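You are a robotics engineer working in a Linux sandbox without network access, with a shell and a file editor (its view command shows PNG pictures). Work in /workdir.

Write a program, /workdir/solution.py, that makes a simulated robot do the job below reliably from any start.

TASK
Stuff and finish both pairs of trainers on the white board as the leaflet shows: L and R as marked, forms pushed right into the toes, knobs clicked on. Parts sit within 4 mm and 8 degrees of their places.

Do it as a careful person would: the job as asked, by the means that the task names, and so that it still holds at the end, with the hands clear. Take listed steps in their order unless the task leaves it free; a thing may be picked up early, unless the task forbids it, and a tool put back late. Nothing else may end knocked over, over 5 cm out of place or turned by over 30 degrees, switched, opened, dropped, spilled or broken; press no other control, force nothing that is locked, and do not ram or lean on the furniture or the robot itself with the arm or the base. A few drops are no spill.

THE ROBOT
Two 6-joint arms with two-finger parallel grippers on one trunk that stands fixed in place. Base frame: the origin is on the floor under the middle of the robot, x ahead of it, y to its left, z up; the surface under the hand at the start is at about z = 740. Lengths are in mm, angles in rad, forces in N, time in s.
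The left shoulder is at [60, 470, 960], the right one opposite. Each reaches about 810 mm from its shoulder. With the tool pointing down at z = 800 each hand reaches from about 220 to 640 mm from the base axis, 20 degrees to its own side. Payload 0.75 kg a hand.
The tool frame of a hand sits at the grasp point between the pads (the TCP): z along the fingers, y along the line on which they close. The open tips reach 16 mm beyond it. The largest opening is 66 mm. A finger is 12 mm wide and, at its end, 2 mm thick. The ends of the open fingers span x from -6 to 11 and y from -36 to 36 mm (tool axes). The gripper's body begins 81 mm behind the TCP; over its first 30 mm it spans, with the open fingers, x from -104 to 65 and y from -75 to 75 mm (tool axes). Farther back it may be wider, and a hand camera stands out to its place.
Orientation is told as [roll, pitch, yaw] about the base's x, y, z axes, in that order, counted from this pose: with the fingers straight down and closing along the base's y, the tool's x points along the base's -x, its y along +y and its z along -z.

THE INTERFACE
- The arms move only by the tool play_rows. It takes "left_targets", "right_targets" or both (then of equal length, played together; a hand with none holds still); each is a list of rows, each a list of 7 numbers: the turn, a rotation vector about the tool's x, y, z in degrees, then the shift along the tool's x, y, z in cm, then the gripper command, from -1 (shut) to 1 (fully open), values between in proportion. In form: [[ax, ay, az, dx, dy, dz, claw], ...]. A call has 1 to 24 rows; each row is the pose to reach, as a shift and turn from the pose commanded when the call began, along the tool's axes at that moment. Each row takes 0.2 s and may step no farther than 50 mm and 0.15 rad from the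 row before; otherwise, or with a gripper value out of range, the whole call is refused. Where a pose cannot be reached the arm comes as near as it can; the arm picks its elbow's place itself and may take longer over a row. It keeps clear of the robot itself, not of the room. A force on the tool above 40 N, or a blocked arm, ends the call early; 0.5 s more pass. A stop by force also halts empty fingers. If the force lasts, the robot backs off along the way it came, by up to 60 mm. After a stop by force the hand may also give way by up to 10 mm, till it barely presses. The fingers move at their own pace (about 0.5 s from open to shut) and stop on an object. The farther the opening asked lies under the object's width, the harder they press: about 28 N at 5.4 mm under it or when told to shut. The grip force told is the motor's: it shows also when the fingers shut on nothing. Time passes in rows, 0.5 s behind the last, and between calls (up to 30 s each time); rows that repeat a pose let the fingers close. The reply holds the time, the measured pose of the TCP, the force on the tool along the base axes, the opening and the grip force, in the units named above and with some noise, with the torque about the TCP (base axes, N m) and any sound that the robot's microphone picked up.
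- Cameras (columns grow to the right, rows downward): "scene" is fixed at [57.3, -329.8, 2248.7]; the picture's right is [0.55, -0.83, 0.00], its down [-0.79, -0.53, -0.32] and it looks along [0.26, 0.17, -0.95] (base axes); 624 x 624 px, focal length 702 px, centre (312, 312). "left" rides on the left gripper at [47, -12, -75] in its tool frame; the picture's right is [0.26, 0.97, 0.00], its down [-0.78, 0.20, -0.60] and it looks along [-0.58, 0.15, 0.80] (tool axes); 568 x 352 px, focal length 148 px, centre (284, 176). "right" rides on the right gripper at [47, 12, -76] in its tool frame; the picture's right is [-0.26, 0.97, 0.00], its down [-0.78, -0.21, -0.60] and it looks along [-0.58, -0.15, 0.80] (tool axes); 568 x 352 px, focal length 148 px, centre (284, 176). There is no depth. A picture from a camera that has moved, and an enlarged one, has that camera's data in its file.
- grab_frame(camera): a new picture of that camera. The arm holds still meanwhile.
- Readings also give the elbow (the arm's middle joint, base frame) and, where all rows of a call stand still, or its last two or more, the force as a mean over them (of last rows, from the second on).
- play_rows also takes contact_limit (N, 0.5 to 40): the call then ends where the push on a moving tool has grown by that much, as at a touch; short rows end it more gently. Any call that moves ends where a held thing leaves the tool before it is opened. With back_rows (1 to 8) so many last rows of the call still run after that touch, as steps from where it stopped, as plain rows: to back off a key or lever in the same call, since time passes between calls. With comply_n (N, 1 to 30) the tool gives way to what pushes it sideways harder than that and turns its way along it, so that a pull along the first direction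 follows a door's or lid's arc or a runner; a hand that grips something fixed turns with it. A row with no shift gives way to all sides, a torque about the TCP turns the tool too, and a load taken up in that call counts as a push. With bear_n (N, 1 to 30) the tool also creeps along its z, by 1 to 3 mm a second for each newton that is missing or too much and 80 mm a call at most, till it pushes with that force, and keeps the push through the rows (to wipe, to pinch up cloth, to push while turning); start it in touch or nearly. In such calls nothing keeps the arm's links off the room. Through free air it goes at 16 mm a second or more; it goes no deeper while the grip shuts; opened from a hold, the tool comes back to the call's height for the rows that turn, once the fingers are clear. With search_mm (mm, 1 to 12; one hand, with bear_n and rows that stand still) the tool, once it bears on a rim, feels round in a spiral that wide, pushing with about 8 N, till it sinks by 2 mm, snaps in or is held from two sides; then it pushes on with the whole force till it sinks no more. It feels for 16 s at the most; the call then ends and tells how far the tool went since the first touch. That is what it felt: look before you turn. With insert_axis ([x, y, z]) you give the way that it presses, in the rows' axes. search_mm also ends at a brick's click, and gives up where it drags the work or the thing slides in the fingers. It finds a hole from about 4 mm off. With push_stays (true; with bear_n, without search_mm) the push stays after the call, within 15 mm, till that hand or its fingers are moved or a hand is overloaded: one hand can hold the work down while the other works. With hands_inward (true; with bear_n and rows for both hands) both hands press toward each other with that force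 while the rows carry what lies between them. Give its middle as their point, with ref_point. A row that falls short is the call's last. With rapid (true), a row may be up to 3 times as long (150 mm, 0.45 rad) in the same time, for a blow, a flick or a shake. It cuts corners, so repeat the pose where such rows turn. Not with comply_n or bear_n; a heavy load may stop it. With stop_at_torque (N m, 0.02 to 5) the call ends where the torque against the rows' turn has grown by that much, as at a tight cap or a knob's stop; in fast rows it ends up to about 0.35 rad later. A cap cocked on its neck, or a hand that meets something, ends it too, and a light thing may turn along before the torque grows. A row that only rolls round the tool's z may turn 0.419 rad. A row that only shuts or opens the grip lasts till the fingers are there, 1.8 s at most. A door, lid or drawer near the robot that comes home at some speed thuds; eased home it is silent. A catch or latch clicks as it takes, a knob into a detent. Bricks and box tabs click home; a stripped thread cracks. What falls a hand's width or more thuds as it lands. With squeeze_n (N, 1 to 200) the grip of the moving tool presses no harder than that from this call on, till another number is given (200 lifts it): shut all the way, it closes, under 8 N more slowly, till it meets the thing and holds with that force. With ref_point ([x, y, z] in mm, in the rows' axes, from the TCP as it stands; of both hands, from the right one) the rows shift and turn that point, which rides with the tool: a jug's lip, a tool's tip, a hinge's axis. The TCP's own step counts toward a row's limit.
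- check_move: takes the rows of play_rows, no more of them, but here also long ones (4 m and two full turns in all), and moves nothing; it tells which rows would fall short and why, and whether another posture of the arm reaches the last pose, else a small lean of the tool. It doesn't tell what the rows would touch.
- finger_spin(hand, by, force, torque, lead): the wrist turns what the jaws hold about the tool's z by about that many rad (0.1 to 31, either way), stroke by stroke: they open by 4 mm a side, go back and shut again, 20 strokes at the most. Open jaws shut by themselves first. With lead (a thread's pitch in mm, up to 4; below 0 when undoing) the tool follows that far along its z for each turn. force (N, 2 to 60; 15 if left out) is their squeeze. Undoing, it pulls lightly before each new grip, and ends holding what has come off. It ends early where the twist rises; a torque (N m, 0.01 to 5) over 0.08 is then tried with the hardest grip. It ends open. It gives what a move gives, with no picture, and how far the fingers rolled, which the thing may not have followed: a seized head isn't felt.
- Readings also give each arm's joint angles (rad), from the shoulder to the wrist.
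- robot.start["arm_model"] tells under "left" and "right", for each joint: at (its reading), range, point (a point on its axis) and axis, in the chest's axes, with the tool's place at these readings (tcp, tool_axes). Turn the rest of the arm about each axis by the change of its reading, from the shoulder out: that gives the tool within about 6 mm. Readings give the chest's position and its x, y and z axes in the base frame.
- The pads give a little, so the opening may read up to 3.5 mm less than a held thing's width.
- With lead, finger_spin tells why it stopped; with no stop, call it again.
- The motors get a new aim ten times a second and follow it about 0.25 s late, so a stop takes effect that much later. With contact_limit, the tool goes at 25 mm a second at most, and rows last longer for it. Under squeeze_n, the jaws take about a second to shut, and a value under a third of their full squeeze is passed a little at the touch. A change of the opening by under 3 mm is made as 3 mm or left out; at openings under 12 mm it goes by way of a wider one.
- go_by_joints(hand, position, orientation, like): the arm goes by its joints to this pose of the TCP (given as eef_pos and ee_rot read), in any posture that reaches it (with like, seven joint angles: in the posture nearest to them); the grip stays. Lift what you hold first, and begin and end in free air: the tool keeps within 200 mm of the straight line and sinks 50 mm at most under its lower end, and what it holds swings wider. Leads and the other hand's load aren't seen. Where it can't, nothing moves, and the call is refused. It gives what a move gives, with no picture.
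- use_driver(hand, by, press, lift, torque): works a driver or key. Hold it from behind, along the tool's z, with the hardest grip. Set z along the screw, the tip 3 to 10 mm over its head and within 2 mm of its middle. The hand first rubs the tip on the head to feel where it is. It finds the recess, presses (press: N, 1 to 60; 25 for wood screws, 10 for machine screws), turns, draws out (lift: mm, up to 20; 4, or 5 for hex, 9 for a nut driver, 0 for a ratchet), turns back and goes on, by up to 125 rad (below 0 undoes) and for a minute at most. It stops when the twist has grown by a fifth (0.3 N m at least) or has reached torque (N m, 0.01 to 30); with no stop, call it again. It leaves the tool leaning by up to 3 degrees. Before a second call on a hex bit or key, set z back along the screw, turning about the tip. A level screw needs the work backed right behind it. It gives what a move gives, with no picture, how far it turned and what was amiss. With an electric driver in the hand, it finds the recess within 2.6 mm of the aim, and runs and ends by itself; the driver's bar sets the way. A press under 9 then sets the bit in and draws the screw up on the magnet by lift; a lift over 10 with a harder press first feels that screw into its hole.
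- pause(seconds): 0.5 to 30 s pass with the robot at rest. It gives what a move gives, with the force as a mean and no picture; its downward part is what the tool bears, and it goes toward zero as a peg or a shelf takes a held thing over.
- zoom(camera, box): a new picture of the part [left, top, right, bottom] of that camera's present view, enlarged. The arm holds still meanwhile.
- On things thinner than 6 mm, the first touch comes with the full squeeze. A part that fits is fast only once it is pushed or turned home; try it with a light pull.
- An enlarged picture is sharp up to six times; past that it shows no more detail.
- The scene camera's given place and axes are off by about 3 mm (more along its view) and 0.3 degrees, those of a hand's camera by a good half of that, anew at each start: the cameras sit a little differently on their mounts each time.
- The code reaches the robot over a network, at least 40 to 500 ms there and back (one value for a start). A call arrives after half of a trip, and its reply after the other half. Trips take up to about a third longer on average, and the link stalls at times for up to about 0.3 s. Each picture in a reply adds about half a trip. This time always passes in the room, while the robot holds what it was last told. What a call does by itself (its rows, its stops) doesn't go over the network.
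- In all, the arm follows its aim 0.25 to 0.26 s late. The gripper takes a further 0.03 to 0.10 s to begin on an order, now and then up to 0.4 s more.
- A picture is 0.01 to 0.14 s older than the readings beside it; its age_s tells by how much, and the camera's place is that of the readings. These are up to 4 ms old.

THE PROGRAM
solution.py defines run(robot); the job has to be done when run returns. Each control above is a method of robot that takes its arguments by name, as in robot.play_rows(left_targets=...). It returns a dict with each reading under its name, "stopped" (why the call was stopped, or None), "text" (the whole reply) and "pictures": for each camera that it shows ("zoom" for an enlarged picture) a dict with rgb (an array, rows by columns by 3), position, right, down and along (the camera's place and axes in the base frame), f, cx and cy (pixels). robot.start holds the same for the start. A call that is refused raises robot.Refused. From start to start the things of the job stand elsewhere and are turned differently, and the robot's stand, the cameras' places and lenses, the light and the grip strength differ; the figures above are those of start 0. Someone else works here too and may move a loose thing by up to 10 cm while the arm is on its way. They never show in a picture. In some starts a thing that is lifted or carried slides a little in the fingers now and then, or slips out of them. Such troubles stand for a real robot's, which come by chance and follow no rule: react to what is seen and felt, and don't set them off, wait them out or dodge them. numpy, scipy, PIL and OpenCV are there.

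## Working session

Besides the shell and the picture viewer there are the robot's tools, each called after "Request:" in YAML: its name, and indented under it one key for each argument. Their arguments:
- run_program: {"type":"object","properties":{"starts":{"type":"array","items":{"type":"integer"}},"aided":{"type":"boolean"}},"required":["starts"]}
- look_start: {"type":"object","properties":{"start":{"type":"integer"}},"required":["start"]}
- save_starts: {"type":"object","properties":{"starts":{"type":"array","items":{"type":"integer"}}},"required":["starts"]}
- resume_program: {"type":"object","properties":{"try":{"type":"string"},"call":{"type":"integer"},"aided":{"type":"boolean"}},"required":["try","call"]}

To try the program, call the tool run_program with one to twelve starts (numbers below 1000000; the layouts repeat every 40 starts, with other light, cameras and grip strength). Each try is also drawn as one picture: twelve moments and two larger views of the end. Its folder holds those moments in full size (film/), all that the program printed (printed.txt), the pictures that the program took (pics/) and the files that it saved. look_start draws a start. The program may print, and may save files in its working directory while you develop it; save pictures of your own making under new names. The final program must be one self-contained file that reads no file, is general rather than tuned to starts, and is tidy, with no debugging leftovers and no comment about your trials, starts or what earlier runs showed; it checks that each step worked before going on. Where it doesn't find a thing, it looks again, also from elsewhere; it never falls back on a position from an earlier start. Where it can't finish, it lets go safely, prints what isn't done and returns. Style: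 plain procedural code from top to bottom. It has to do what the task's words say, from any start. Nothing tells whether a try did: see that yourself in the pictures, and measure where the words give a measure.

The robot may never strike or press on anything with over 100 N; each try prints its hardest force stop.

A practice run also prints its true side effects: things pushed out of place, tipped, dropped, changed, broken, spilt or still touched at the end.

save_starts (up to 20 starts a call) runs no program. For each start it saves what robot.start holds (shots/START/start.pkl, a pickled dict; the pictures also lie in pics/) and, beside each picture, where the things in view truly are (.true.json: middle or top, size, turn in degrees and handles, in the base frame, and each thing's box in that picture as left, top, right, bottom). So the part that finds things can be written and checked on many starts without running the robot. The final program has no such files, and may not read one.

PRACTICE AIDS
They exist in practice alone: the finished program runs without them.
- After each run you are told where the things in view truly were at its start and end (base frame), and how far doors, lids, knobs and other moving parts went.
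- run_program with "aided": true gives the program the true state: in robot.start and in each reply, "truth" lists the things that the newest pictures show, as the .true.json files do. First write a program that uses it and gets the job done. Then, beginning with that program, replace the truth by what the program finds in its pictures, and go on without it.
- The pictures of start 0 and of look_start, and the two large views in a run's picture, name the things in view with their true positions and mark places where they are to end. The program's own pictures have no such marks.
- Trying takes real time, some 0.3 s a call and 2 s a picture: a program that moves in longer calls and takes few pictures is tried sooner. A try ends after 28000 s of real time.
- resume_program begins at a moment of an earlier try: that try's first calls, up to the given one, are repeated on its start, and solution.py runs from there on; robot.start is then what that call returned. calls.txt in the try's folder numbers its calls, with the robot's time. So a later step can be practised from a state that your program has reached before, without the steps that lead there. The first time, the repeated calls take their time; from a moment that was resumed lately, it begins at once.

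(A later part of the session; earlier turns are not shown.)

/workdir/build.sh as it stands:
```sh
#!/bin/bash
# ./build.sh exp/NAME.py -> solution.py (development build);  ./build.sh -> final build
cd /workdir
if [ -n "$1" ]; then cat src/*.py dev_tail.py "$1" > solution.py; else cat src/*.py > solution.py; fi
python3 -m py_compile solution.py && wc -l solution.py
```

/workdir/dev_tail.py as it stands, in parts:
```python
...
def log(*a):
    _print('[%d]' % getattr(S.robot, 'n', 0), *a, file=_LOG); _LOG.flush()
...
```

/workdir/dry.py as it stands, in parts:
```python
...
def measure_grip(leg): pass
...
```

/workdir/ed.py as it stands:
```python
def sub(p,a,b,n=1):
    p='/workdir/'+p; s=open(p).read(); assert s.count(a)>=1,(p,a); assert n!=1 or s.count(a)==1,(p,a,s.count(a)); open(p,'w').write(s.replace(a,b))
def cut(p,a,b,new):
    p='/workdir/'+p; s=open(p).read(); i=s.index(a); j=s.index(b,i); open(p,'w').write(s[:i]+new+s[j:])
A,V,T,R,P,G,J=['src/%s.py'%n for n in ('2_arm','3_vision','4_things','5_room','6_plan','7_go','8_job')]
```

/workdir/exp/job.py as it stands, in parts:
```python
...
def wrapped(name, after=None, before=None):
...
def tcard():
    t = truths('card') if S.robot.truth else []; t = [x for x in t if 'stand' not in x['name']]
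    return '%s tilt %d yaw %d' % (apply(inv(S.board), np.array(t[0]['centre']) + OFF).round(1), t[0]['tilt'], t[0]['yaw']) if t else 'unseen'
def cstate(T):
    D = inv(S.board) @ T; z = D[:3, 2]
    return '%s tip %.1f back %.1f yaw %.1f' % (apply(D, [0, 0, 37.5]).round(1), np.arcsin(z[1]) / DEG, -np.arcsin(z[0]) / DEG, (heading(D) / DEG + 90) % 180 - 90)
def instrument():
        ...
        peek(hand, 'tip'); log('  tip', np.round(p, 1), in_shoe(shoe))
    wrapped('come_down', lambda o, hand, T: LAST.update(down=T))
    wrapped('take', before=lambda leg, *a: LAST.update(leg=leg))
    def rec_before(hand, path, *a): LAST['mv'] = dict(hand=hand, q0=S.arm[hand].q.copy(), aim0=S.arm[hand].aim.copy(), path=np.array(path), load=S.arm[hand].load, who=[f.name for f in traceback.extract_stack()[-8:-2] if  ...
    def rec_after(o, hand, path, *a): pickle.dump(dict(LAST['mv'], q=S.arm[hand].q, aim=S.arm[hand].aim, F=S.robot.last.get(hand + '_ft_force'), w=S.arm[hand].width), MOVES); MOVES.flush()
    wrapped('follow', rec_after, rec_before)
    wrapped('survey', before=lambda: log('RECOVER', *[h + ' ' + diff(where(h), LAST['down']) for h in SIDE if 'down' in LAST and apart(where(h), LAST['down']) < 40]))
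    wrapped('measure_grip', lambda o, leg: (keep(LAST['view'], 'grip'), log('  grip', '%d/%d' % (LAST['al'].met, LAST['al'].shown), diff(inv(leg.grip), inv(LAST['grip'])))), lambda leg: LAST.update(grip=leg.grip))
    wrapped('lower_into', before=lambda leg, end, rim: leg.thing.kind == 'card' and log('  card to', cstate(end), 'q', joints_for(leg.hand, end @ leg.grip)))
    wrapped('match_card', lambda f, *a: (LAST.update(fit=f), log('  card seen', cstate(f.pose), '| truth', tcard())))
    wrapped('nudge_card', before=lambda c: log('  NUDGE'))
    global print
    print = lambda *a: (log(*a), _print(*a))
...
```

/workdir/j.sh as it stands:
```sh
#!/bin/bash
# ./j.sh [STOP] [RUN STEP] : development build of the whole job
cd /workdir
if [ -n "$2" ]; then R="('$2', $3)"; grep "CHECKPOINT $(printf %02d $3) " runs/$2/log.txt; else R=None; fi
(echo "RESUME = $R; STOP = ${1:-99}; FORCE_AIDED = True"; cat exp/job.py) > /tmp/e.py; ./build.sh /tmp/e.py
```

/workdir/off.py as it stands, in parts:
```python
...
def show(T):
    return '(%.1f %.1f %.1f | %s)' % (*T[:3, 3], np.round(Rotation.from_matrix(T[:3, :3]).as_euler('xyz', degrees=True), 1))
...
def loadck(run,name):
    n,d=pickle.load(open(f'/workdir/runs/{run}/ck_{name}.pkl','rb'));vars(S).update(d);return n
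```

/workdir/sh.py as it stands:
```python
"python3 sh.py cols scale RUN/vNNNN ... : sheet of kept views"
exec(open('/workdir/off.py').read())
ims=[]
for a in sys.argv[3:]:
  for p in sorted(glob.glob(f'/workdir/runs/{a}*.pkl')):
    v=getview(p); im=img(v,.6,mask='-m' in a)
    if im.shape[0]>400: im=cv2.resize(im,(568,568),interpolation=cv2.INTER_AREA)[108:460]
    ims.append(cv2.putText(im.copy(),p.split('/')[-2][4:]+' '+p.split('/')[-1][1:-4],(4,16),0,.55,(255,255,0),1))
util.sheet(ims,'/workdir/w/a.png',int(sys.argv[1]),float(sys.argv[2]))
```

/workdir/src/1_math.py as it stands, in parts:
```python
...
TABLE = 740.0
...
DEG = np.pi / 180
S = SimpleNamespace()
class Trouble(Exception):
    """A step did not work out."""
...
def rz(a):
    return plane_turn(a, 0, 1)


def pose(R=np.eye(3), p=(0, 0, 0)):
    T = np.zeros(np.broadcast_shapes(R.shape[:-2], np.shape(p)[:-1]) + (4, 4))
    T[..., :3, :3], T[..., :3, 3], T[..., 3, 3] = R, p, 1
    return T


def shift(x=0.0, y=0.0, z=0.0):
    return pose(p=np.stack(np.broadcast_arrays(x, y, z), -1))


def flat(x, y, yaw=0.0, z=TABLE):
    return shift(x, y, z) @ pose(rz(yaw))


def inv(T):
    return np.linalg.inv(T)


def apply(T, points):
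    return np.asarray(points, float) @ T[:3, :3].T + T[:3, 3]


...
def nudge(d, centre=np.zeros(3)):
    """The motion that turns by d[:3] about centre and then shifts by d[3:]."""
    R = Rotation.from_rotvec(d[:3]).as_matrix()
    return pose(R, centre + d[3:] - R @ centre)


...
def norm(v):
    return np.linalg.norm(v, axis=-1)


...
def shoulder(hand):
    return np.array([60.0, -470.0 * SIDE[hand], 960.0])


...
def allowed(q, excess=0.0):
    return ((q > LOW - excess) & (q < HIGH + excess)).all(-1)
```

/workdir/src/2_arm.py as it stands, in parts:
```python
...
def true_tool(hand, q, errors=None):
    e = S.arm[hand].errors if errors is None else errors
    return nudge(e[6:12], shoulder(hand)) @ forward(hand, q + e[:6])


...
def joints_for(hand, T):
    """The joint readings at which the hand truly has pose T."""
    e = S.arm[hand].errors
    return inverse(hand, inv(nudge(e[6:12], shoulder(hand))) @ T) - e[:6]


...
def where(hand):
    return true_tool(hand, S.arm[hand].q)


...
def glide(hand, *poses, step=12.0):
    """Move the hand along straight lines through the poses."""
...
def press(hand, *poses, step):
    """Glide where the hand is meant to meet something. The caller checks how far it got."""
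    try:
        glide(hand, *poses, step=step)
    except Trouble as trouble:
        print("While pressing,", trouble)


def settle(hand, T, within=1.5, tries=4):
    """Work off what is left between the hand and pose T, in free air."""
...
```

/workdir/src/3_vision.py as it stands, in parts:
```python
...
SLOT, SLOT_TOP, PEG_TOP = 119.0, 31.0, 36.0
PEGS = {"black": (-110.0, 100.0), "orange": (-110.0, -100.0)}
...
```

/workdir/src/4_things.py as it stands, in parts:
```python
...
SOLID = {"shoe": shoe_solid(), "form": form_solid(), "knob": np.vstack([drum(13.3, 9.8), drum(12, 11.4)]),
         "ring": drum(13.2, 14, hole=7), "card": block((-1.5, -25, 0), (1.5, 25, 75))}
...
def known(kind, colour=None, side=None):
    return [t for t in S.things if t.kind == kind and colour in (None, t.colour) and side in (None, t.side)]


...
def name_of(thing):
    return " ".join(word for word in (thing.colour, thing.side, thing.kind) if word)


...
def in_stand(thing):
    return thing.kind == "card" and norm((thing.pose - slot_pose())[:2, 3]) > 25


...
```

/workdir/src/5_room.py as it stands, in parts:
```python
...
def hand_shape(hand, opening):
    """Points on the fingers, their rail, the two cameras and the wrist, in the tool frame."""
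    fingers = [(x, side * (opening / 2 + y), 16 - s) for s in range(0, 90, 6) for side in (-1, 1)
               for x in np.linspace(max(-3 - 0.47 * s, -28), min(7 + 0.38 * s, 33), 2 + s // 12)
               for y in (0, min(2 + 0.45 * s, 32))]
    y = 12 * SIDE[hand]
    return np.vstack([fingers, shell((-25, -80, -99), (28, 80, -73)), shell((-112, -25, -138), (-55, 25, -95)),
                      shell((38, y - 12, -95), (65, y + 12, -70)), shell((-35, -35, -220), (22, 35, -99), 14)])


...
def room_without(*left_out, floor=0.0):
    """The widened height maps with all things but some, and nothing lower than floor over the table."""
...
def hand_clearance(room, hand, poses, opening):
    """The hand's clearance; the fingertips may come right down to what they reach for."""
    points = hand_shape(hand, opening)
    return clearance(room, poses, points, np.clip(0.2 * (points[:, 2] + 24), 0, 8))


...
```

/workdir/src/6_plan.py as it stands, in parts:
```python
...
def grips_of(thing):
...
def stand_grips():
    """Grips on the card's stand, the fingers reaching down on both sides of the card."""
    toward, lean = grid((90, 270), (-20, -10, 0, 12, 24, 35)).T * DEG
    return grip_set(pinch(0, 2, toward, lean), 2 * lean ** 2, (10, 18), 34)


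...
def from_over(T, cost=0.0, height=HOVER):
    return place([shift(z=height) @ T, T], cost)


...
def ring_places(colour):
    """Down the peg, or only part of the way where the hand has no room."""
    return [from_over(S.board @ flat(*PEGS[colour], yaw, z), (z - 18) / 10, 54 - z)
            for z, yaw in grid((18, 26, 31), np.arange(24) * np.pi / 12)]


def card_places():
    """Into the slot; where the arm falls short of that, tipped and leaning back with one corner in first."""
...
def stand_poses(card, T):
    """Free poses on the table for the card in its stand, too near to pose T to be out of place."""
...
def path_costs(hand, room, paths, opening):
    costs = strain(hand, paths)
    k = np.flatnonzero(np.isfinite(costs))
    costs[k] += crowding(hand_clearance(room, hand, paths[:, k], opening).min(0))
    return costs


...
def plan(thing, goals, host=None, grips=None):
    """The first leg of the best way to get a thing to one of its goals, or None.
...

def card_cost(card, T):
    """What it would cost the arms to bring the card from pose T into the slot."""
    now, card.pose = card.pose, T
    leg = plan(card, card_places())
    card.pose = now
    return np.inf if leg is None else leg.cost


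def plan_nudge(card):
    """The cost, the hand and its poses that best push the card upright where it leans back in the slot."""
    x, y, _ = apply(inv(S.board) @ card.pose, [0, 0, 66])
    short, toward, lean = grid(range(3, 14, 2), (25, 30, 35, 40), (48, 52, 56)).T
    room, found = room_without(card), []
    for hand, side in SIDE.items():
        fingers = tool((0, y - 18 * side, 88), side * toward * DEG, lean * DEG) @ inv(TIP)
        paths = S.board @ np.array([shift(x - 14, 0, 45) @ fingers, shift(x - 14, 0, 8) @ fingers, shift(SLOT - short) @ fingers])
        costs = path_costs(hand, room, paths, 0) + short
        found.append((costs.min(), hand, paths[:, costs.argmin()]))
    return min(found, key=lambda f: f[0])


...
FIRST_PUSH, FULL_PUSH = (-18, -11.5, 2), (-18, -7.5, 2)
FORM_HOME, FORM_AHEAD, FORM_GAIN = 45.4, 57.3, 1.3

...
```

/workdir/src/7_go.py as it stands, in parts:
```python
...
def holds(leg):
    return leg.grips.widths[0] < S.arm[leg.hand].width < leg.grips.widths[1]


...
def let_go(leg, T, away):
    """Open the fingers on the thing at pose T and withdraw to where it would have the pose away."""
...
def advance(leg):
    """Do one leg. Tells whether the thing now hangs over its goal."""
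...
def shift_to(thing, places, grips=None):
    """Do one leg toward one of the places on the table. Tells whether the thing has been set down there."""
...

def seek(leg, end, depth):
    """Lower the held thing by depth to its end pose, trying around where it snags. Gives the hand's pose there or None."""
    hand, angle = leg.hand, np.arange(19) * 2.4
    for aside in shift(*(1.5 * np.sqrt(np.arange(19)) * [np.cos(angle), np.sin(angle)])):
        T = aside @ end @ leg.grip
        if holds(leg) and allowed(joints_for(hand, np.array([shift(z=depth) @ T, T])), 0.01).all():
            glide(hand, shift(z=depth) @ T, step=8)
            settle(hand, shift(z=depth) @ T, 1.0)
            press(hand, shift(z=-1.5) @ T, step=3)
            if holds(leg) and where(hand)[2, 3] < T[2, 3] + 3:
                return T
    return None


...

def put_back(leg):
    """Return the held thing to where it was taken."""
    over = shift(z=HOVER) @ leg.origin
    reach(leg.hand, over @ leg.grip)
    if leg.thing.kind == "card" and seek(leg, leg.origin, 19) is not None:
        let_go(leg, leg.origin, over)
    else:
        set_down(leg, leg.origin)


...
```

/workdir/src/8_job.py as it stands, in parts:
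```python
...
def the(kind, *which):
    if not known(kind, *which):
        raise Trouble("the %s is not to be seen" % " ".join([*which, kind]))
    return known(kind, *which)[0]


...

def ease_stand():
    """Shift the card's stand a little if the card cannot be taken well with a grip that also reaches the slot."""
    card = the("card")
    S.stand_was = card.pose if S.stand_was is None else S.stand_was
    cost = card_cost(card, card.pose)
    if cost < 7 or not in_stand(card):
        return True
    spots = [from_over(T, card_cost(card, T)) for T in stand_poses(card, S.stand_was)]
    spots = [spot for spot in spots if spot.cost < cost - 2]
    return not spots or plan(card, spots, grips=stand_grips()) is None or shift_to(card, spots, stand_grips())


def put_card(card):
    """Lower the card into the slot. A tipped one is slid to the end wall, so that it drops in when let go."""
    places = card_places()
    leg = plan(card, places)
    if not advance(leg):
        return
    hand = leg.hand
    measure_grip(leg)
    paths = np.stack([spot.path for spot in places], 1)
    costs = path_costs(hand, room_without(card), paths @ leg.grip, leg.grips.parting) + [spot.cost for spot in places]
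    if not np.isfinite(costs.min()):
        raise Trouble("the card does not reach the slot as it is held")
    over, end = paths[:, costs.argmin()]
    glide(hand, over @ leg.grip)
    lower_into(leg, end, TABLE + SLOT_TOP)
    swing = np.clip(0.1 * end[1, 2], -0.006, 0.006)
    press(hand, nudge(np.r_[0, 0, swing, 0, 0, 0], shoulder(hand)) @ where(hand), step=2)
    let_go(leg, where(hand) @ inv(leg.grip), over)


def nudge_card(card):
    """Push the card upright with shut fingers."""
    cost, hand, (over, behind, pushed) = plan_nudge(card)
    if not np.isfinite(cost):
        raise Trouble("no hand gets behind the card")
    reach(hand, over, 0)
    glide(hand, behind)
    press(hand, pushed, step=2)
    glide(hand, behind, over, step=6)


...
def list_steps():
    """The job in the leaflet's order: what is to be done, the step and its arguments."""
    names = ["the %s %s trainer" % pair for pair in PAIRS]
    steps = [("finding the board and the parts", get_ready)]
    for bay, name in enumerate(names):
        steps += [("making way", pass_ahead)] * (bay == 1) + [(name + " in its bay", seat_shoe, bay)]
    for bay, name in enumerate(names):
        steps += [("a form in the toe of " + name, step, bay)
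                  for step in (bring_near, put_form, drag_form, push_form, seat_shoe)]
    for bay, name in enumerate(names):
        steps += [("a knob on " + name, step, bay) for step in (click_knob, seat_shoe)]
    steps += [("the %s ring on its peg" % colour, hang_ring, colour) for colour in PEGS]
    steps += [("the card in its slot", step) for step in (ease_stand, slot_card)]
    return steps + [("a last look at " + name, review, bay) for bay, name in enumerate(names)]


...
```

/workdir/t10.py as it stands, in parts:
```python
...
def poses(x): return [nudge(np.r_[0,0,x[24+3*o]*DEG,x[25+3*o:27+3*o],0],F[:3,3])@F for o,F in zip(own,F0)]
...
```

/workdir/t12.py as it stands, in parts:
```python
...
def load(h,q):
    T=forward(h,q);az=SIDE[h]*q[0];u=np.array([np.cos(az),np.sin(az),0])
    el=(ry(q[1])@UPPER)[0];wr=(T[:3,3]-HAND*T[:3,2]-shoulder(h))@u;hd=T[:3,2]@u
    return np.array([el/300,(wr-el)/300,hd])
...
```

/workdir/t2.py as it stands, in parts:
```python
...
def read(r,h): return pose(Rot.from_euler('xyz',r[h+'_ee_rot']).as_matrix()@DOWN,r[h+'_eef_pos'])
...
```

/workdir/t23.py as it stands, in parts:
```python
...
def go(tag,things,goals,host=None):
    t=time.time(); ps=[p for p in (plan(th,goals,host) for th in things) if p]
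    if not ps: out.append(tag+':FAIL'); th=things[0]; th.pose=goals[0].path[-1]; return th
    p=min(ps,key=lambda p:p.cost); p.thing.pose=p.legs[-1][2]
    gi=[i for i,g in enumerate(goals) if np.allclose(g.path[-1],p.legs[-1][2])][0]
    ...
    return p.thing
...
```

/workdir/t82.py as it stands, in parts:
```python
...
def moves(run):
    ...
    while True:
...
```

```bash
cd /workdir; cat > t101.py <<'E'
from off import *
loadck('072_start132','35')
card=known('card')[0]; ring=known('ring','orange')[0]
B=inv(S.board)
print('card',show(B@card.pose))
g=grips_of(ring); G=g.poses[16]
T=S.board@flat(-110,-100,-15*DEG,26)@G
print('hand',show(B@T))
pts=hand_shape('right',30)
C=apply(card.pose,SOLID['card'])
for dz in (0,10,20):
    P=apply(shift(z=dz)@T,pts)
    d=norm(P[:,None]-C[None]); i,j=np.unravel_index(d.argmin(),d.shape)
    print(dz,d.min(),'hand pt',pts[i],'card pt',SOLID['card'][j], 'in tool',apply(inv(shift(z=dz)@T),C[j]))
# card top corners in tool frame
for dz in (0,10,20):
  print(dz,[apply(inv(shift(z=dz)@T),apply(card.pose,[0,y,75])).round(0) for y in (-25,0,25)])
print(hand_clearance(room_without(ring),'right',T,30))
import pickle
f=open('runs/072_start132/moves.pkl','rb')
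while True:
    try: m=pickle.load(f)
    except EOFError: break
    if 1037<=m['call']<=1056:
        W=B@true_tool(m['hand'],m['q'])@inv(G); Wa=B@true_tool(m['hand'],m['path'][-1])@inv(G)
        print(m['call'],m['who'][-3:],'aim',Wa[:3,3].round(1),'got',W[:3,3].round(1),np.round(m['F']))
E
python3 t101.py; python3 sh.py 2 1 072_start132/v1038 072_start132/v1105 >/dev/null; grep -h "seek\|Trouble" runs/072_start132/log.txt | tail -3
```

```text
card (-173.2 -140.5 5.0 | [  0.    0.  -65.5])
hand (-111.8 -100.0 51.1 | [-180.   35. -180.])
0 4.944312792813939 hand pt [ 33. -47. -62.] card pt [ 1.5  -3.85 75.  ] in tool [ 36.06 -43.42 -60.51]
10 6.110313315373664 hand pt [ 25.24 -38.6  -32.  ] card pt [ 1.5  21.15 67.11] in tool [ 27.69 -33.06 -32.8 ]
20 6.204846431028558 hand pt [ 22.96 -35.9  -26.  ] card pt [ 1.5 25.  75. ] in tool [ 26.03 -31.47 -29.07]
0 [array([ 52., -51., -72.]), array([ 34., -40., -59.]), array([ 15., -30., -46.])]
10 [array([ 58., -51., -64.]), array([ 39., -40., -51.]), array([ 21., -30., -38.])]
20 [array([ 64., -51., -56.]), array([ 45., -40., -42.]), array([ 27., -30., -29.])]
2.5
1038 ['lower_into', 'seek', 'glide'] aim [-108.8 -100.    41. ] got [-108.2  -98.6   41. ] [-4. -6.  4.]
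1039 ['seek', 'settle', 'glide'] aim [-108.8 -100.    41. ] got [-109.3 -100.9   40. ] [12. 17. -6.]
1040 ['seek', 'settle', 'glide'] aim [-108.6  -99.5   41.5] got [-109.9 -100.2   41.2] [ -8. -11.   2.]
1041 ['seek', 'settle', 'glide'] aim [-108.1  -99.4   41.4] got [-107.3  -99.5   41.2] [ -8. -12.   3.]
1042 ['seek', 'settle', 'glide'] aim [-108.9  -99.6   41.3] got [-109.5 -100.7   41.3] [11. 19. -7.]
1043 ['seek', 'press', 'glide'] aim [-108.8 -100.    25.5] got [-104.4  -96.8   36.5] [-6. -9. 10.]
1044 ['lower_into', 'seek', 'glide'] aim [-109.9  -99.    41. ] got [-111.3  -99.    41.6] [11. 14. -8.]
1045 ['seek', 'settle', 'glide'] aim [-109.9  -99.    41. ] got [-111.1  -98.4   42.3] [-10. -15.   4.]
1046 ['seek', 'settle', 'glide'] aim [-109.3  -99.2   40.4] got [-109.6  -99.    41.7] [-10. -13.   5.]
1047 ['seek', 'press', 'glide'] aim [-109.9  -99.    25.5] got [-104.9  -98.5   36.7] [ 4.  8. 11.]
1048 ['lower_into', 'seek', 'glide'] aim [-108.6 -102.1   41. ] got [-108.4 -103.8   43.2] [11. 15. -7.]
1049 ['seek', 'settle', 'glide'] aim [-108.6 -102.1   41. ] got [-109.2 -102.6   41.1] [-10. -17.   3.]
1050 ['seek', 'press', 'glide'] aim [-108.6 -102.1   25.5] got [-107.5 -101.2   35. ] [ -7. -11.  14.]
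1051 ['lower_into', 'seek', 'glide'] aim [-107.2  -97.9   41. ] got [-107.9  -98.7   38.5] [-10. -16.   3.]
1052 ['seek', 'settle', 'glide'] aim [-107.2  -97.9   41. ] got [-106.8  -98.    43.2] [ 2.  4. -7.]
1053 ['seek', 'settle', 'glide'] aim [-107.4  -97.9   40. ] got [-107.4  -98.3   41.1] [3. 4. 4.]
1054 ['seek', 'press', 'glide'] aim [-107.2  -97.9   25.5] got [-103.2  -98.1   36. ] [ -8. -10.  13.]
1055 ['lower_into', 'seek', 'glide'] aim [-111.8 -100.5   41. ] got [-111.9 -100.4   41.2] [12. 17. -8.]
1056 ['seek', 'press', 'glide'] aim [-111.8 -100.5   25.5] got [-107.  -100.1   37.5] [-3. -1. 12.]
[1367]   seek aside [1.6 2.1] lag -1.9
[1383] Trouble: something keeps the hand from the card
[1418]   seek aside [0. 0.] lag -0.8
```

```bash
cd /workdir; ls runs/072_start132/film; python3 - <<'E'
from PIL import Image
im=Image.open('/workdir/runs/072_start132/film.png'); print(im.size)
E
```

```text
00_0s.png
01_76s.png
02_172s.png
03_348s.png
04_660s.png
05_904s.png
06_1117s.png
07_1528s.png
08_2052s.png
09_2225s.png
10_2419s.png
11_2586s.png
(1280, 1000)
```

```bash
cd /workdir; python3 - <<'E'
exec(open('/workdir/ed.py').read())
sub(R,"for y in (0, min(2 + 0.45 * s, 32))]","for y in np.linspace(0, min(2 + 0.45 * s, 32), 2 + s // 18)]")
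sub(P,"45.4, 57.3, 1.3","45.4, 61.0, 1.65")
E
cat > t102.py <<'E'
from off import *
import time
for run in sorted(glob.glob('runs/072_start*'))+sorted(glob.glob('runs/069_start*'))+sorted(glob.glob('runs/066_start*')):
  run=run[5:]
  out=run
  for ck,col in (('34','black'),('35','orange')):
    try: loadck(run,ck)
    except Exception as e: continue
    ring=known('ring',col)[0]; t=time.time()
    leg=plan(ring,ring_places(col))
    if leg is None: out+=' NONE'; continue
    T=leg.path[-1]@leg.grip
    out+=' | %s %.1f %s z%.0f gap %.1f lean %.0f %s'%(col,leg.cost,leg.hand,leg.path[-1][2,3]-740,hand_clearance(room_without(ring),leg.hand,T,30),np.arccos(-T[2,2])/DEG,'' if leg.last else 'REGRIP')
  print(out)
print(len(hand_shape('left',30)))
E
python3 t102.py
```

```text
072_start120 | black 4.9 right z18 gap 7.5 lean 54  | orange 4.7 right z18 gap 7.5 lean 54 
072_start122 | black 7.5 right z0 gap 16.0 lean 12 REGRIP | orange 17.3 right z31 gap 0.0 lean 12 
072_start123 | black 4.8 left z18 gap 7.5 lean 46  | orange 4.6 right z26 gap 7.5 lean 40 
072_start124 | black 4.0 left z18 gap 7.5 lean 46  | orange 6.3 right z31 gap 5.0 lean 46 
072_start127 | black 4.4 left z18 gap 7.5 lean 46  | orange 6.1 left z31 gap 5.0 lean 40 
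072_start128 | black 4.0 left z18 gap 7.5 lean 46  | orange 6.0 right z26 gap 5.0 lean 40 
072_start131 | black 4.7 left z18 gap 5.0 lean 40  | orange 7.5 right z0 gap 12.9 lean 12 REGRIP
072_start132 | black 4.0 left z18 gap 7.5 lean 46  | orange 17.0 right z26 gap 0.0 lean 30 
072_start133 | black 4.0 left z18 gap 7.5 lean 46  | orange 5.9 left z31 gap 5.7 lean 46 
072_start135 | black 4.0 left z18 gap 7.5 lean 46  | orange 5.2 left z26 gap 7.5 lean 40 
072_start138 | black 4.0 left z18 gap 7.5 lean 46  | orange 6.2 right z26 gap 5.0 lean 54 
072_start139 | black 4.0 left z18 gap 7.5 lean 46  | orange 6.2 left z26 gap 5.0 lean 40 
069_start81
069_start83
069_start85
069_start86
069_start89
069_start90
069_start92
069_start93
069_start94
069_start96
069_start97
069_start98
066_start41 | black 10.1 right z0 gap 16.0 lean 24 REGRIP | orange 4.6 right z26 gap 7.5 lean 40 
066_start42 | black 7.3 right z0 gap 16.0 lean 12 REGRIP | orange 17.3 right z31 gap 0.0 lean 12 
066_start43 | black 4.8 left z18 gap 7.5 lean 46  | orange 4.6 right z26 gap 7.5 lean 40 
066_start45 | black 7.4 right z0 gap 10.7 lean 12 REGRIP | orange 5.9 left z31 gap 5.7 lean 46 
066_start46 | black 3.7 left z18 gap 10.0 lean 46  | orange 4.6 right z26 gap 7.5 lean 40 
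066_start50 | black 4.0 left z18 gap 7.5 lean 46  | orange 6.9 left z31 gap 5.0 lean 54 
066_start52 | black 4.0 left z18 gap 7.5 lean 46  | orange 17.4 right z26 gap 0.0 lean 20 
066_start53 | black 4.0 left z18 gap 7.5 lean 46  | orange 4.4 left z18 gap 7.5 lean 54 
066_start54 | black 4.1 left z18 gap 7.5 lean 46  | orange 4.6 right z26 gap 7.5 lean 40 
066_start56 | black 4.0 left z18 gap 7.5 lean 46  | orange 18.8 right z31 gap 0.0 lean 30 
066_start57 | black 4.0 left z18 gap 7.5 lean 46  | orange 7.8 left z26 gap 2.5 lean 40 
066_start58 | black 4.0 left z18 gap 7.5 lean 46  | orange 6.9 right z18 gap 2.5 lean 54 
1576
```

```bash
cd /workdir; python3 - <<'E'
exec(open('/workdir/ed.py').read())
cut(P,"def card_cost(card, T):","def plan_nudge(card):",'''def cost_with(card, T, thing, places):
    """What it would cost the arms to bring a thing to one of its places if the card stood at pose T."""
    now, card.pose = card.pose, T
    leg = plan(thing, places)
    card.pose = now
    return np.inf if leg is None else leg.cost


''')
cut(J,"def ease_stand():","def put_card(card):",'''def ease_stand(kind, *which):
    """Shift the card's stand a little if a ring, or the card itself, cannot be brought home well as it stands."""
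    card, thing = the("card"), the(kind, *which)
    places = card_places() if thing is card else ring_places(thing.colour)
    S.stand_was = card.pose if S.stand_was is None else S.stand_was
    cost = cost_with(card, card.pose, thing, places)
    if cost < 7 or not in_stand(card):
        return True
    spots = [from_over(T, cost_with(card, T, thing, places)) for T in stand_poses(card, S.stand_was)]
    spots = [spot for spot in spots if spot.cost < cost - 2]
    return not spots or plan(card, spots, grips=stand_grips()) is None or shift_to(card, spots, stand_grips())


''')
sub(J,'''    steps += [("the %s ring on its peg" % colour, hang_ring, colour) for colour in PEGS]
    steps += [("the card in its slot", step) for step in (ease_stand, slot_card)]
''','''    for colour in PEGS:
        steps += [("making way", ease_stand, "ring", colour), ("the %s ring on its peg" % colour, hang_ring, colour)]
    steps += [("making way", ease_stand, "card"), ("the card in its slot", slot_card)]
''')
E
grep -n "card_cost" src/* dry.py exp/job.py; cat d.sh; cat dry.py | head -70
```

```text
#!/bin/bash
# ./d.sh FIRST LAST OUT : dry runs on two processors
cd /workdir; export OMP_NUM_THREADS=1 OPENBLAS_NUM_THREADS=1
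seq $1 $2 | xargs -P2 -n2 python3 dry.py > w/$3.txt 2>&1
"kinematic dry run of the real steps: python3 dry.py N... (N<20 real layouts, else mixed and jittered ones)"
exec(open('/workdir/t23.py').read().split("if __name__")[0])
import io, contextlib, os
def layout(n):
    rng=np.random.default_rng(n); setup(n%20)
    if n>=20:
        far=lambda: max(min(norm((t.pose[:3,3]-shoulder(h))[:2]) for h in SIDE) for t in S.things)
        old=S.board; B=[L[j][0] for j in range(20) if abs(L[j][0][0,3]-old[0,3])<60 and abs(L[j][0][1,3]-old[1,3])<65]
        for _ in range(20):
            new=B[rng.integers(len(B))]; D=new@inv(old)
            if max(min(norm(((D@t.pose)[:3,3]-shoulder(h))[:2]) for h in SIDE) for t in S.things)<690: break
        else: new=old; D=np.eye(4)
        S.board=new; S.room=bare_room()
        for t in S.things: t.pose=D@t.pose
        for t in S.things:
            room=room_without(t); pts=apply(inv(t.pose),solid_of(t))[::7]
            for _ in range(30):
                T=shift(*rng.uniform(-30,30,2))@t.pose@pose(rz(rng.uniform(-1,1)*(0.12 if t.kind=='card' else 0.45)+np.pi*(t.kind in('form','shoe') and rng.random()<0.15)))
                P=apply(T,pts)
                if room[cells_of(P)][:,5].max()<TABLE+1 and apply(inv(S.board),P)[:,0].min()>-232: t.pose=T; break
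    for h in SIDE:
        e=np.r_[rng.normal(0,1,12)*ERROR_SIZE[:12]*0.6,np.zeros(6)]*(n>=20)
        S.arm[h]=SimpleNamespace(errors=e,load=0.0,claw=1.0,leg=None,q=park_angles(h),lost=False,width=66)
    S.knobbed,S.stands,S.felt,S.pushes=set(),{},set(),{}; S.stuffed,S.missed_at,S.stand_was,S.robot=set(),None,None,SimpleNamespace(Refused=KeyError)
def follow(hand,path,**k): S.arm[hand].q=np.array(path[-1]); S.snapped=True
def set_claw(hand,width,**k):
    a=S.arm[hand]; a.claw=width/33-1; a.width=np.mean(a.leg.grips.widths) if a.leg else width
def sight(hand,thing,radius=7):
    if thing.kind=='card' and not in_stand(thing): thing.pose=slot_pose()
    return True
def measure_grip(leg): pass
_fi=fingers_into
def fingers_into(shoe,ch): OUT.append('F%.1f'%plan_fingers(shoe,ch)[0]); return _fi(shoe,ch)
def look_into(shoe): return shift(46)
def survey(): clear_hands()
def review(bay): return True
_fetch=fetch
def fetch(leg):
    OUT.append('%s%s%.0f%s'%(leg.thing.kind[0],leg.hand[0].upper(),leg.cost,'' if leg.last else '>(%s)'%rel(leg.path[-1]))); _fetch(leg)
def dry(n,stop=99):
    global OUT
    layout(n); OUT=[]; t0=time.time(); steps=list_steps(); ok=True
    for i,st in list(enumerate(steps))[1:stop]:
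        buf=io.StringIO()
        with contextlib.redirect_stdout(buf):
            try: ok=any(st[1](*st[2:]) for _ in range(14))
            except Trouble as e: print(e); ok=False
        if buf.getvalue() or not ok: OUT.append('[%s %d %s%s: %s]'%('NOTE' if ok else 'FAILED',i,st[1].__name__,st[2:],buf.getvalue().strip()))
        if not ok: break
    print(n,S.board[:2,3].round(),'OK' if ok else 'FAIL','%.0fs'%(time.time()-t0),' '.join(OUT),flush=True)
if __name__=='__main__':
    for n in sys.argv[1:]: dry(int(n),int(os.environ.get('STOP',99)))
```

```bash
cd /workdir; time timeout 570 ./d.sh 0 19 dryA; sort -n w/dryA.txt | awk '{printf "%s %s %s %s %s :", $1,$2,$3,$4,$5; for(i=NF-6;i<=NF;i++) printf " %s",$i; print ""}'
```

```text
0 [487. -28.] OK 44s : kL3 kL3 kR3 kR4 rL4 rR6 cR3
1 [437. -37.] OK 77s : kL3 kL3 kR3 kR3 rL8 rR6 cR3
2 [487. 68.] OK 105s : kL3 kR3 rR7>(-185,-200,0@0) rL4 cL10 rR7 cL4
3 [587. -30.] OK 73s : kL3 kL5 kR3 kR3 rL5 rR6 cR15
4 [487. 18.] OK 40s : kL3 kL3 kR3 kR3 rL4 rR6 cR4
5 [537. 66.] OK 100s : kL6 kL3 kR3 rR7>(-203,-100,0@0) rL4 rL5 cL3
6 [587. 15.] OK 64s : kL4 kR4 kR3 rL4 rR6 cR26 cL23
7 [487. 72.] OK 68s : kL4 kL5 kL6 kR3 rL4 rL6 cL3
8 [487. 16.] OK 52s : kL3 kL3 kR3 kR3 rL4 rR5 cL3
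9 [487. -86.] OK 69s : kL3 kR3 kR3 kR4 rR4 rR5 cR3
10 [487. 119.] OK 62s : kL3 kL3 kL3 kR3 rL4 rL6 cL3
11 [437. -40.] OK 142s : kL3 kR3 kR4 rL4 rR7>(-45,-250,0@0) rR4 cR3
12 [587. 65.] OK 87s : kL3 kL5 kR3 rL4 cR8 rL5 cL8
13 [537. 115.] OK 68s : kL3 kL3 kL4 kR3 rL4 rL5 cL3
real	9m30.011s
user	0m0.007s
sys	0m0.003s
```

```bash
cd /workdir; python3 - <<'E'
exec(open('/workdir/ed.py').read())
cut(G,"def seek(leg, end, depth):","def put_back(leg):",'''SPIRAL = pose(rz(2.4 * np.arange(19))) @ shift(1.5 * np.sqrt(np.arange(19))) @ pose(rz(-2.4 * np.arange(19)))


def dip(leg, end, rim):
    """Lower the held thing from just over a rim to its end pose. Tells whether the hand got there."""
    hand, T = leg.hand, end @ leg.grip
    over = shift(z=rim + 4 - apply(end, SOLID[leg.thing.kind])[:, 2].min()) @ T
    if not (holds(leg) and allowed(joints_for(hand, np.array([over, T])), 0.01).all()):
        return False
    glide(hand, over, step=8)
    settle(hand, over, 1.0)
    press(hand, shift(z=-1.5) @ T, step=3)
    return holds(leg) and where(hand)[2, 3] < T[2, 3] + 3


def seek(leg, end, rim):
    """Dip the held thing around its end pose until it goes in. Gives the hand's pose there, or None."""
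    return next((aside @ end @ leg.grip for aside in SPIRAL if dip(leg, aside @ end, rim)), None)


def lower_into(leg, end, rim):
    T = seek(leg, end, rim)
    if T is None:
        raise Trouble("the %s does not go in" % name_of(leg.thing))
    return T


''')
sub(G,"seek(leg, leg.origin, 19) is not None","seek(leg, leg.origin, leg.origin[2, 3] + 15) is not None")
cut(J,"def put_card(card):","def nudge_card(card):",'''def is_in_mouth(leg):
    """Whether the held card is seen to reach into the slot. It can slide and swivel in the fingers."""
    measure_grip(leg)
    points = apply(inv(S.board) @ where(leg.hand) @ inv(leg.grip), SOLID["card"])
    foot = points[points[:, 2] < SLOT_TOP - 1]
    return len(foot) > 0 and abs(foot[:, 0].mean() - SLOT) < 4.5


def put_card(card):
    """Lower the card into the slot. A tipped one is slid to the end wall, so that it drops in when let go."""
    places = card_places()
    leg = plan(card, places)
    if not advance(leg):
        return
    hand, paths = leg.hand, np.stack([spot.path for spot in places], 1)
    for aside in SPIRAL[:10]:
        measure_grip(leg)
        costs = path_costs(hand, room_without(card), paths @ leg.grip, leg.grips.parting) + [spot.cost for spot in places]
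        if not np.isfinite(costs.min()):
            break
        over, end = paths[:, costs.argmin()]
        glide(hand, over @ leg.grip)
        if dip(leg, shift(0.7) @ aside @ end, TABLE + SLOT_TOP + 1) and is_in_mouth(leg):
            swing = np.clip(0.1 * end[1, 2], -0.006, 0.006)
            press(hand, nudge(np.r_[0, 0, swing, 0, 0, 0], shoulder(hand)) @ where(hand), step=2)
            return let_go(leg, where(hand) @ inv(leg.grip), over)
        glide(hand, shift(z=(over - end)[2, 3]) @ where(hand), step=6)
    raise Trouble("the card does not go into the slot as it is held")


''')
sub('/workdir/exp/job.py',"wrapped('lower_into', before=lambda leg, end, rim: leg.thing.kind == 'card' and log('  card to', cstate(end), 'q', joints_for(leg.hand, end @ leg.grip)))",
"""wrapped('dip', lambda ok, leg, end, rim: leg.thing.kind == 'card' and log('  card to', cstate(end), ok, 'q', joints_for(leg.hand, end @ leg.grip)))
    wrapped('is_in_mouth', lambda ok, leg: log('  mouth', ok, cstate(where(leg.hand) @ inv(leg.grip)), '| truth', tcard()))""")
E
sed -i 's/^def measure_grip(leg): pass/def measure_grip(leg): pass/' dry.py
python3 - <<'E'
from off import *
print(SPIRAL[:4,:2,3], SPIRAL[3].round(2))
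E
grep -n "wrapped('seek'" exp/job.py | cut -c1-200; ./j.sh 99 072_start131 37
```

```text
[[ 0.    0.  ]
 [-1.11  1.01]
 [ 0.19 -2.11]
 [ 1.58  2.06]] [[1.   0.   0.   1.58]
 [0.   1.   0.   2.06]
 [0.   0.   1.   0.  ]
 [0.   0.   0.   1.  ]]
82:    wrapped('seek', lambda T, leg, b, d: (log('  seek FAILED') if T is None else log('  seek aside', np.round((T - b @ leg.grip)[:2, 3], 1), 'lag %.1f' % (where(leg.hand) - T)[2, 3]), held(leg, 'in
[948] CHECKPOINT 37 call 948 clock 1737.0
2286 solution.pyTraceback (most recent call last):
  File "<stdin>", line 62, in <module>
  File "<string>", line 2, in sub
FileNotFoundError: [Errno 2] No such file or directory: '/workdir//workdir/exp/job.py'
```

```bash
cd /workdir; python3 - <<'E'
exec(open('/workdir/ed.py').read())
sub(G,"SPIRAL = pose(rz(2.4 * np.arange(19))) @ shift(1.5 * np.sqrt(np.arange(19))) @ pose(rz(-2.4 * np.arange(19)))","SPIRAL = np.array([shift(*1.5 * n ** 0.5 * rz(2.4 * n)[:2, 0]) for n in range(19)])")
sub('exp/job.py',"wrapped('lower_into', before=lambda leg, end, rim: leg.thing.kind == 'card' and log('  card to', cstate(end), 'q', joints_for(leg.hand, end @ leg.grip)))",
"""wrapped('dip', lambda ok, leg, end, rim: leg.thing.kind == 'card' and log('  card to', cstate(end), ok, 'q', joints_for(leg.hand, end @ leg.grip)))
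    wrapped('is_in_mouth', lambda ok, leg: log('  mouth', ok, cstate(where(leg.hand) @ inv(leg.grip)), '| truth', tcard()))""")
E
./j.sh 40 072_start131 37
```

```text
[948] CHECKPOINT 37 call 948 clock 1737.0
2287 solution.py
```

Request:
resume_program:
  try: "072_start131"
  call: 948
  aided: true

```text
start 131: the program ran to its end; ended at 1804 s after 33 calls; force stops 0; side effects: none; picture: runs/073_start131/film.png
truly, at the start (base frame, mm): small black trainer middle [492.0, -325.0, 787.0], turned 89.0 degrees; small shoe form middle [319.0, 404.0, 756.0], turned 15.0 degrees; small black trainer middle [608.0, 369.0, 787.0], turned 76.0 degrees; small shoe form middle [281.0, 261.0, 756.0], turned -167.0 degrees; small orange trainer middle [451.0, 217.0, 787.0], turned 94.0 degrees; small shoe form middle [286.0, -380.0, 756.0], turned 68.0 degrees; small orange trainer middle [477.0, -515.0, 787.0], turned 41.0 degrees; small shoe form middle [291.0, -547.0, 756.0], turned 19.0 degrees; black size ring middle [213.0, 32.0, 747.0], turned 74.0 degrees; orange size ring middle [283.0, -45.0, 747.0], turned -138.0 degrees; yellow lot card middle [261.0, -254.0, 782.0], turned -4.0 degrees; lacing knob middle [281.0, 149.0, 746.0], turned 36.0 degrees; lacing knob middle [264.0, 78.0, 746.0], turned -76.0 degrees; lacing knob middle [291.0, 12.0, 746.0], turned 172.0 degrees; lacing knob middle [237.0, -128.0, 746.0], turned 165.0 degrees; small black left trainer tongue middle [490.0, -326.0, 805.0], turned to 0.0 degrees (shut -40.0, open 75.0)
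truly, at the end (base frame, mm): small black trainer middle [440.0, 116.0, 795.0], turned -92.0 degrees; small shoe form middle [487.0, 114.0, 783.0], turned -92.0 degrees; small black trainer middle [440.0, 15.0, 795.0], turned -90.0 degrees; small shoe form middle [483.0, 14.0, 783.0], turned -92.0 degrees; small orange trainer middle [439.0, -86.0, 795.0], turned -90.0 degrees; small shoe form middle [487.0, -185.0, 783.0], turned -87.0 degrees; small orange trainer middle [440.0, -184.0, 795.0], turned -90.0 degrees; black size ring middle [326.0, 65.0, 763.0], turned -121.0 degrees; orange size ring middle [327.0, -134.0, 763.0], turned 161.0 degrees; yellow lot card middle [556.0, -36.0, 793.0], turned -90.0 degrees; lacing knob middle [482.0, 115.0, 822.0], turned 38.0 degrees; lacing knob middle [481.0, -185.0, 822.0], turned -32.0 degrees; lacing knob middle [481.0, 15.0, 822.0], turned 173.0 degrees; lacing knob middle [481.0, -86.0, 822.0], turned -44.0 degrees; white arch shank middle [313.0, 1010.0, 745.0], turned 0.0 degrees
truly, parts that move: small black left trainer tongue turns from -40 (shut) to 75 (open) degrees: 0 at the start, -0.3 to 54.4 on the way, 0.7 at the end; small orange left trainer tongue turns from -40 (shut) to 75 (open) degrees: 0 at the start, -0.3 to 53.9 on the way, 1.1 at the end; small orange right trainer tongue turns from -40 (shut) to 75 (open) degrees: 0 at the start, -0.3 to 54.2 on the way, 0.8 at the end; small black right trainer tongue turns from -40 (shut) to 75 (open) degrees: 0 at the start, -0.3 to 54.5 on the way, 0.1 at the end
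```

```bash
cd /workdir; head -24 runs/073_start131/log.txt | cut -c1-200
```

```text
[948] STEP 37 hang_ring ('orange',) cpu 2
[948] CHECKPOINT 38 call 948 clock 0
[948] STEP 38 ease_stand ('card',) cpu 2
[948] CHECKPOINT 39 call 948 clock 0
[948] STEP 39 slot_card () cpu 2
[948]  leg card cost 3.0 right 99 to (119.0 -0.0 19.0 @180.0) 
[951]   card seen [-175.8 -218.3   42. ] tip 0.8 back -0.0 yaw 86.3 | truth [-175.9 -219.1   42. ] tilt 0 yaw -4
[951]   sight card True 36/42 (-175.8 -218.8 4.5 @-93.7) moved [-0.1  0.1] truth-me [-0.1 -0.8 -0. ] yaw -0.3 tilt 0/0
[960]   held width 48.9 q [ 0.84  0.93  0.85 -0.49  1.01  1.02] truth-me [-0.4 -1.2 -7.6] yaw 0.0 tilt 0/0
[961]   grip 37/45 dp [ 3.  -0.2  5.5] dr [-0.5 -0.8 -0.5]
[968]   card to [119.7   0.   56.5] tip 0.0 back -0.0 yaw 0.0 True q [ 0.84  0.98  0.81 -0.48  1.01  1.03]
[969]   grip 33/36 dp [-1.3  0.   1. ] dr [ 0.1 -1.2  0.2]
[969]   mouth True [119.3  -0.8  54.8] tip 0.3 back 1.0 yaw 0.1 | truth [118.1  -1.1  54. ] tilt 1 yaw -90
[970]   let go dp [-0.  0.  0.] dr [-0.  0.  0.] 48.9
[978]   card seen [120.6  -1.4  54.1] tip 0.4 back 1.4 yaw -0.2 | truth [119.1  -1.1  53. ] tilt 0 yaw -90
[978]   sight card True 35/40 (121.5 -1.6 16.6 @-0.2) moved [ 1.1 -1.3] truth-me [-1.5  0.3 -1.1] yaw 0.2 tilt 0/1
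[981] END black L shoe shoe (3.1 150.9 8.0 @-2.0) tilt 0 form [47.  -1.1 35. ] yaw 0 tilt 0
[981] END black R shoe shoe (3.1 49.9 8.0 @0.0) tilt 0 form [43.  -0.3 35. ] yaw -2 tilt 0
[981] END orange L shoe shoe (2.1 -51.1 8.0 @0.0) tilt 0 form [46.  -2.7 35. ] yaw 4 tilt 0
[981] END orange R shoe shoe (3.1 -149.1 8.0 @0.0) tilt 0 form [47.  -0.3 35. ] yaw 3 tilt 0
[981] END black size ring (-110.9 99.9 16.0 @-31.0) 0
[981] END orange size ring (-109.9 -99.1 16.0 @-109.0) 0
[981] END yellow lot card (119.1 -1.1 16.0 @0.0) 0
[981] END lacing knob (45.1 149.9 76.0 @128.0) 0
```

```bash
cd /workdir; for r in runs/0{56,57,58,59,60,61,62,63,64,65,66,67,68,69,70,71,72}_start*; do [ -f $r/log.txt ] && awk -v r=${r#runs/} '/ leg /{leg=$0} /Trouble:/{ if ($0 !~ /not to be seen/) {sub(/^\[[0-9]+\] +leg /,"",leg); split(leg,a," cost"); print r, "|", a[1], "|", substr($0,1,110)}}' $r/log.txt; done | awk -F'|' '{print}' | cut -c1-170 | grep -v "does not go in\|no grip" | tail -70
```

```text
057_start6 | form | [502] Trouble: the form does not move in the black R shoe
057_start6 | black L shoe | [830] Trouble: something keeps the hand from the black L shoe
057_start6 | card | [1030] Trouble: the card is not where it was
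058_start48 | black R shoe | [88] Trouble: the left arm was stopped: stopped in row 4 (left hand): the held thing left the tool; the comman
058_start5 | black R shoe | [102] Trouble: the left arm was stopped: stopped in row 4 (left hand): the held thing left the tool; the comma
058_start6 | black R shoe | [145] Trouble: the left arm was stopped: out of reach
063_start14 | card | [88] Trouble: the card does not reach the slot as it is held
063_start14 | card | [88] Trouble: the left hand has no clear way
063_start14 | card | [88] Trouble: the left hand has no clear way
063_start14 | card | [88] Trouble: the left hand has no clear way
063_start14 | card | [88] Trouble: the left hand has no clear way
063_start14 | card | [88] Trouble: the left hand has no clear way
063_start14 | card | [88] Trouble: the left hand has no clear way
063_start14 | card | [88] Trouble: the left hand has no clear way
063_start14 | card | [88] Trouble: the left hand has no clear way
063_start14 | card | [88] Trouble: the left hand has no clear way
066_start42 | black L shoe | [48] Trouble: the black L shoe is not where it was
066_start43 | orange R shoe | [206] Trouble: the orange R shoe is not where it was
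066_start43 | black R shoe | [821] Trouble: the black R shoe is not where it was
066_start43 | black R shoe | [835] Trouble: the black R shoe is not where it was
066_start43 | black R shoe | [849] Trouble: the black R shoe is not where it was
066_start45 | orange R shoe | [143] Trouble: the orange R shoe is not where it was
066_start45 | orange R shoe | [583] Trouble: the right arm was stopped: stopped in row 4 (right hand): the held thing left the tool; the com
066_start46 | black R shoe | [860] Trouble: something keeps the hand from the black R shoe
066_start52 | knob | [695] Trouble: the knob does not click on the black L shoe
066_start52 | knob | [732] Trouble: a pose is out of the left arm's reach
066_start54 | black L shoe | [55] Trouble: the right arm was stopped: stopped in row 4 (right hand): the held thing left the tool; the comm
066_start54 | form | [241] Trouble: the form is not where it was
066_start54 | orange L shoe | [469] Trouble: the right arm was stopped: stopped in row 5 (right hand): the held thing left the tool; the com
066_start56 | card | [920] Trouble: the card is not where it was
066_start58 | orange R shoe | [239] Trouble: the orange R shoe is not where it was
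066_start58 | form | [304] Trouble: the form is not where it was
067_start41 | orange L shoe | [97] Trouble: the fingers miss the orange L shoe
067_start46 | form | [396] Trouble: the form does not move in the black R shoe
067_start46 | form | [506] Trouble: the form does not move in the black R shoe
067_start46 | form | [616] Trouble: the form does not move in the black R shoe
067_start46 | form | [726] Trouble: the form does not move in the black R shoe
067_start46 | form | [836] Trouble: the form does not move in the black R shoe
067_start53 | form | [295] Trouble: the form is not held well
067_start53 | form | [329] Trouble: the form jams in the black R shoe
067_start53 | form | [364] Trouble: the form jams in the black R shoe
067_start53 | form | [401] Trouble: the black R shoe is not where it was
067_start54 | form | [487] Trouble: the form does not move in the black R shoe
067_start54 | form | [598] Trouble: the form does not move in the black R shoe
067_start54 | form | [709] Trouble: the form does not move in the black R shoe
067_start54 | form | [820] Trouble: the form does not move in the black R shoe
067_start54 | form | [931] Trouble: the form does not move in the black R shoe
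067_start56 | form | [475] Trouble: the form does not move in the black R shoe
067_start56 | form | [585] Trouble: the form does not move in the black R shoe
067_start56 | form | [695] Trouble: the form does not move in the black R shoe
067_start56 | form | [805] Trouble: the form does not move in the black R shoe
067_start56 | form | [915] Trouble: the form does not move in the black R shoe
067_start57 | form | [458] Trouble: the form is not where it was
069_start81 | orange L shoe | [85] Trouble: the orange L shoe is not where it was
069_start90 | form | [370] Trouble: the form is not where it was
069_start92 | black R shoe | [128] Trouble: the left arm was stopped: out of reach
069_start92 | form | [469] Trouble: the orange L shoe is not where it was
069_start92 | orange L shoe | [546] Trouble: the orange L shoe is not where it was
069_start93 | black L shoe | [56] Trouble: the right arm was stopped: stopped in row 4 (right hand): the held thing left the tool; the comm
069_start93 | orange R shoe | [695] Trouble: the right arm was stopped: out of reach
069_start94 | form | [388] Trouble: the form is not where it was
072_start120 | form | [243] Trouble: the form is not where it was
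072_start122 | form | [423] Trouble: the form is not where it was
072_start127 | orange L shoe | [654] Trouble: the left arm was stopped: out of reach
072_start131 | card | [995] Trouble: the card is not where it was
072_start132 | card | [1383] Trouble: something keeps the hand from the card
072_start135 | black L shoe | [57] Trouble: the right arm was stopped: stopped in row 7 (right hand): the held thing left the tool; the comm
072_start135 | black R shoe | [490] Trouble: the left arm was stopped: stopped in row 4 (left hand): the held thing left the tool; the comma
072_start135 | form | [674] Trouble: the form is not where it was
072_start139 | knob | [791] Trouble: the left hand has no clear way
```

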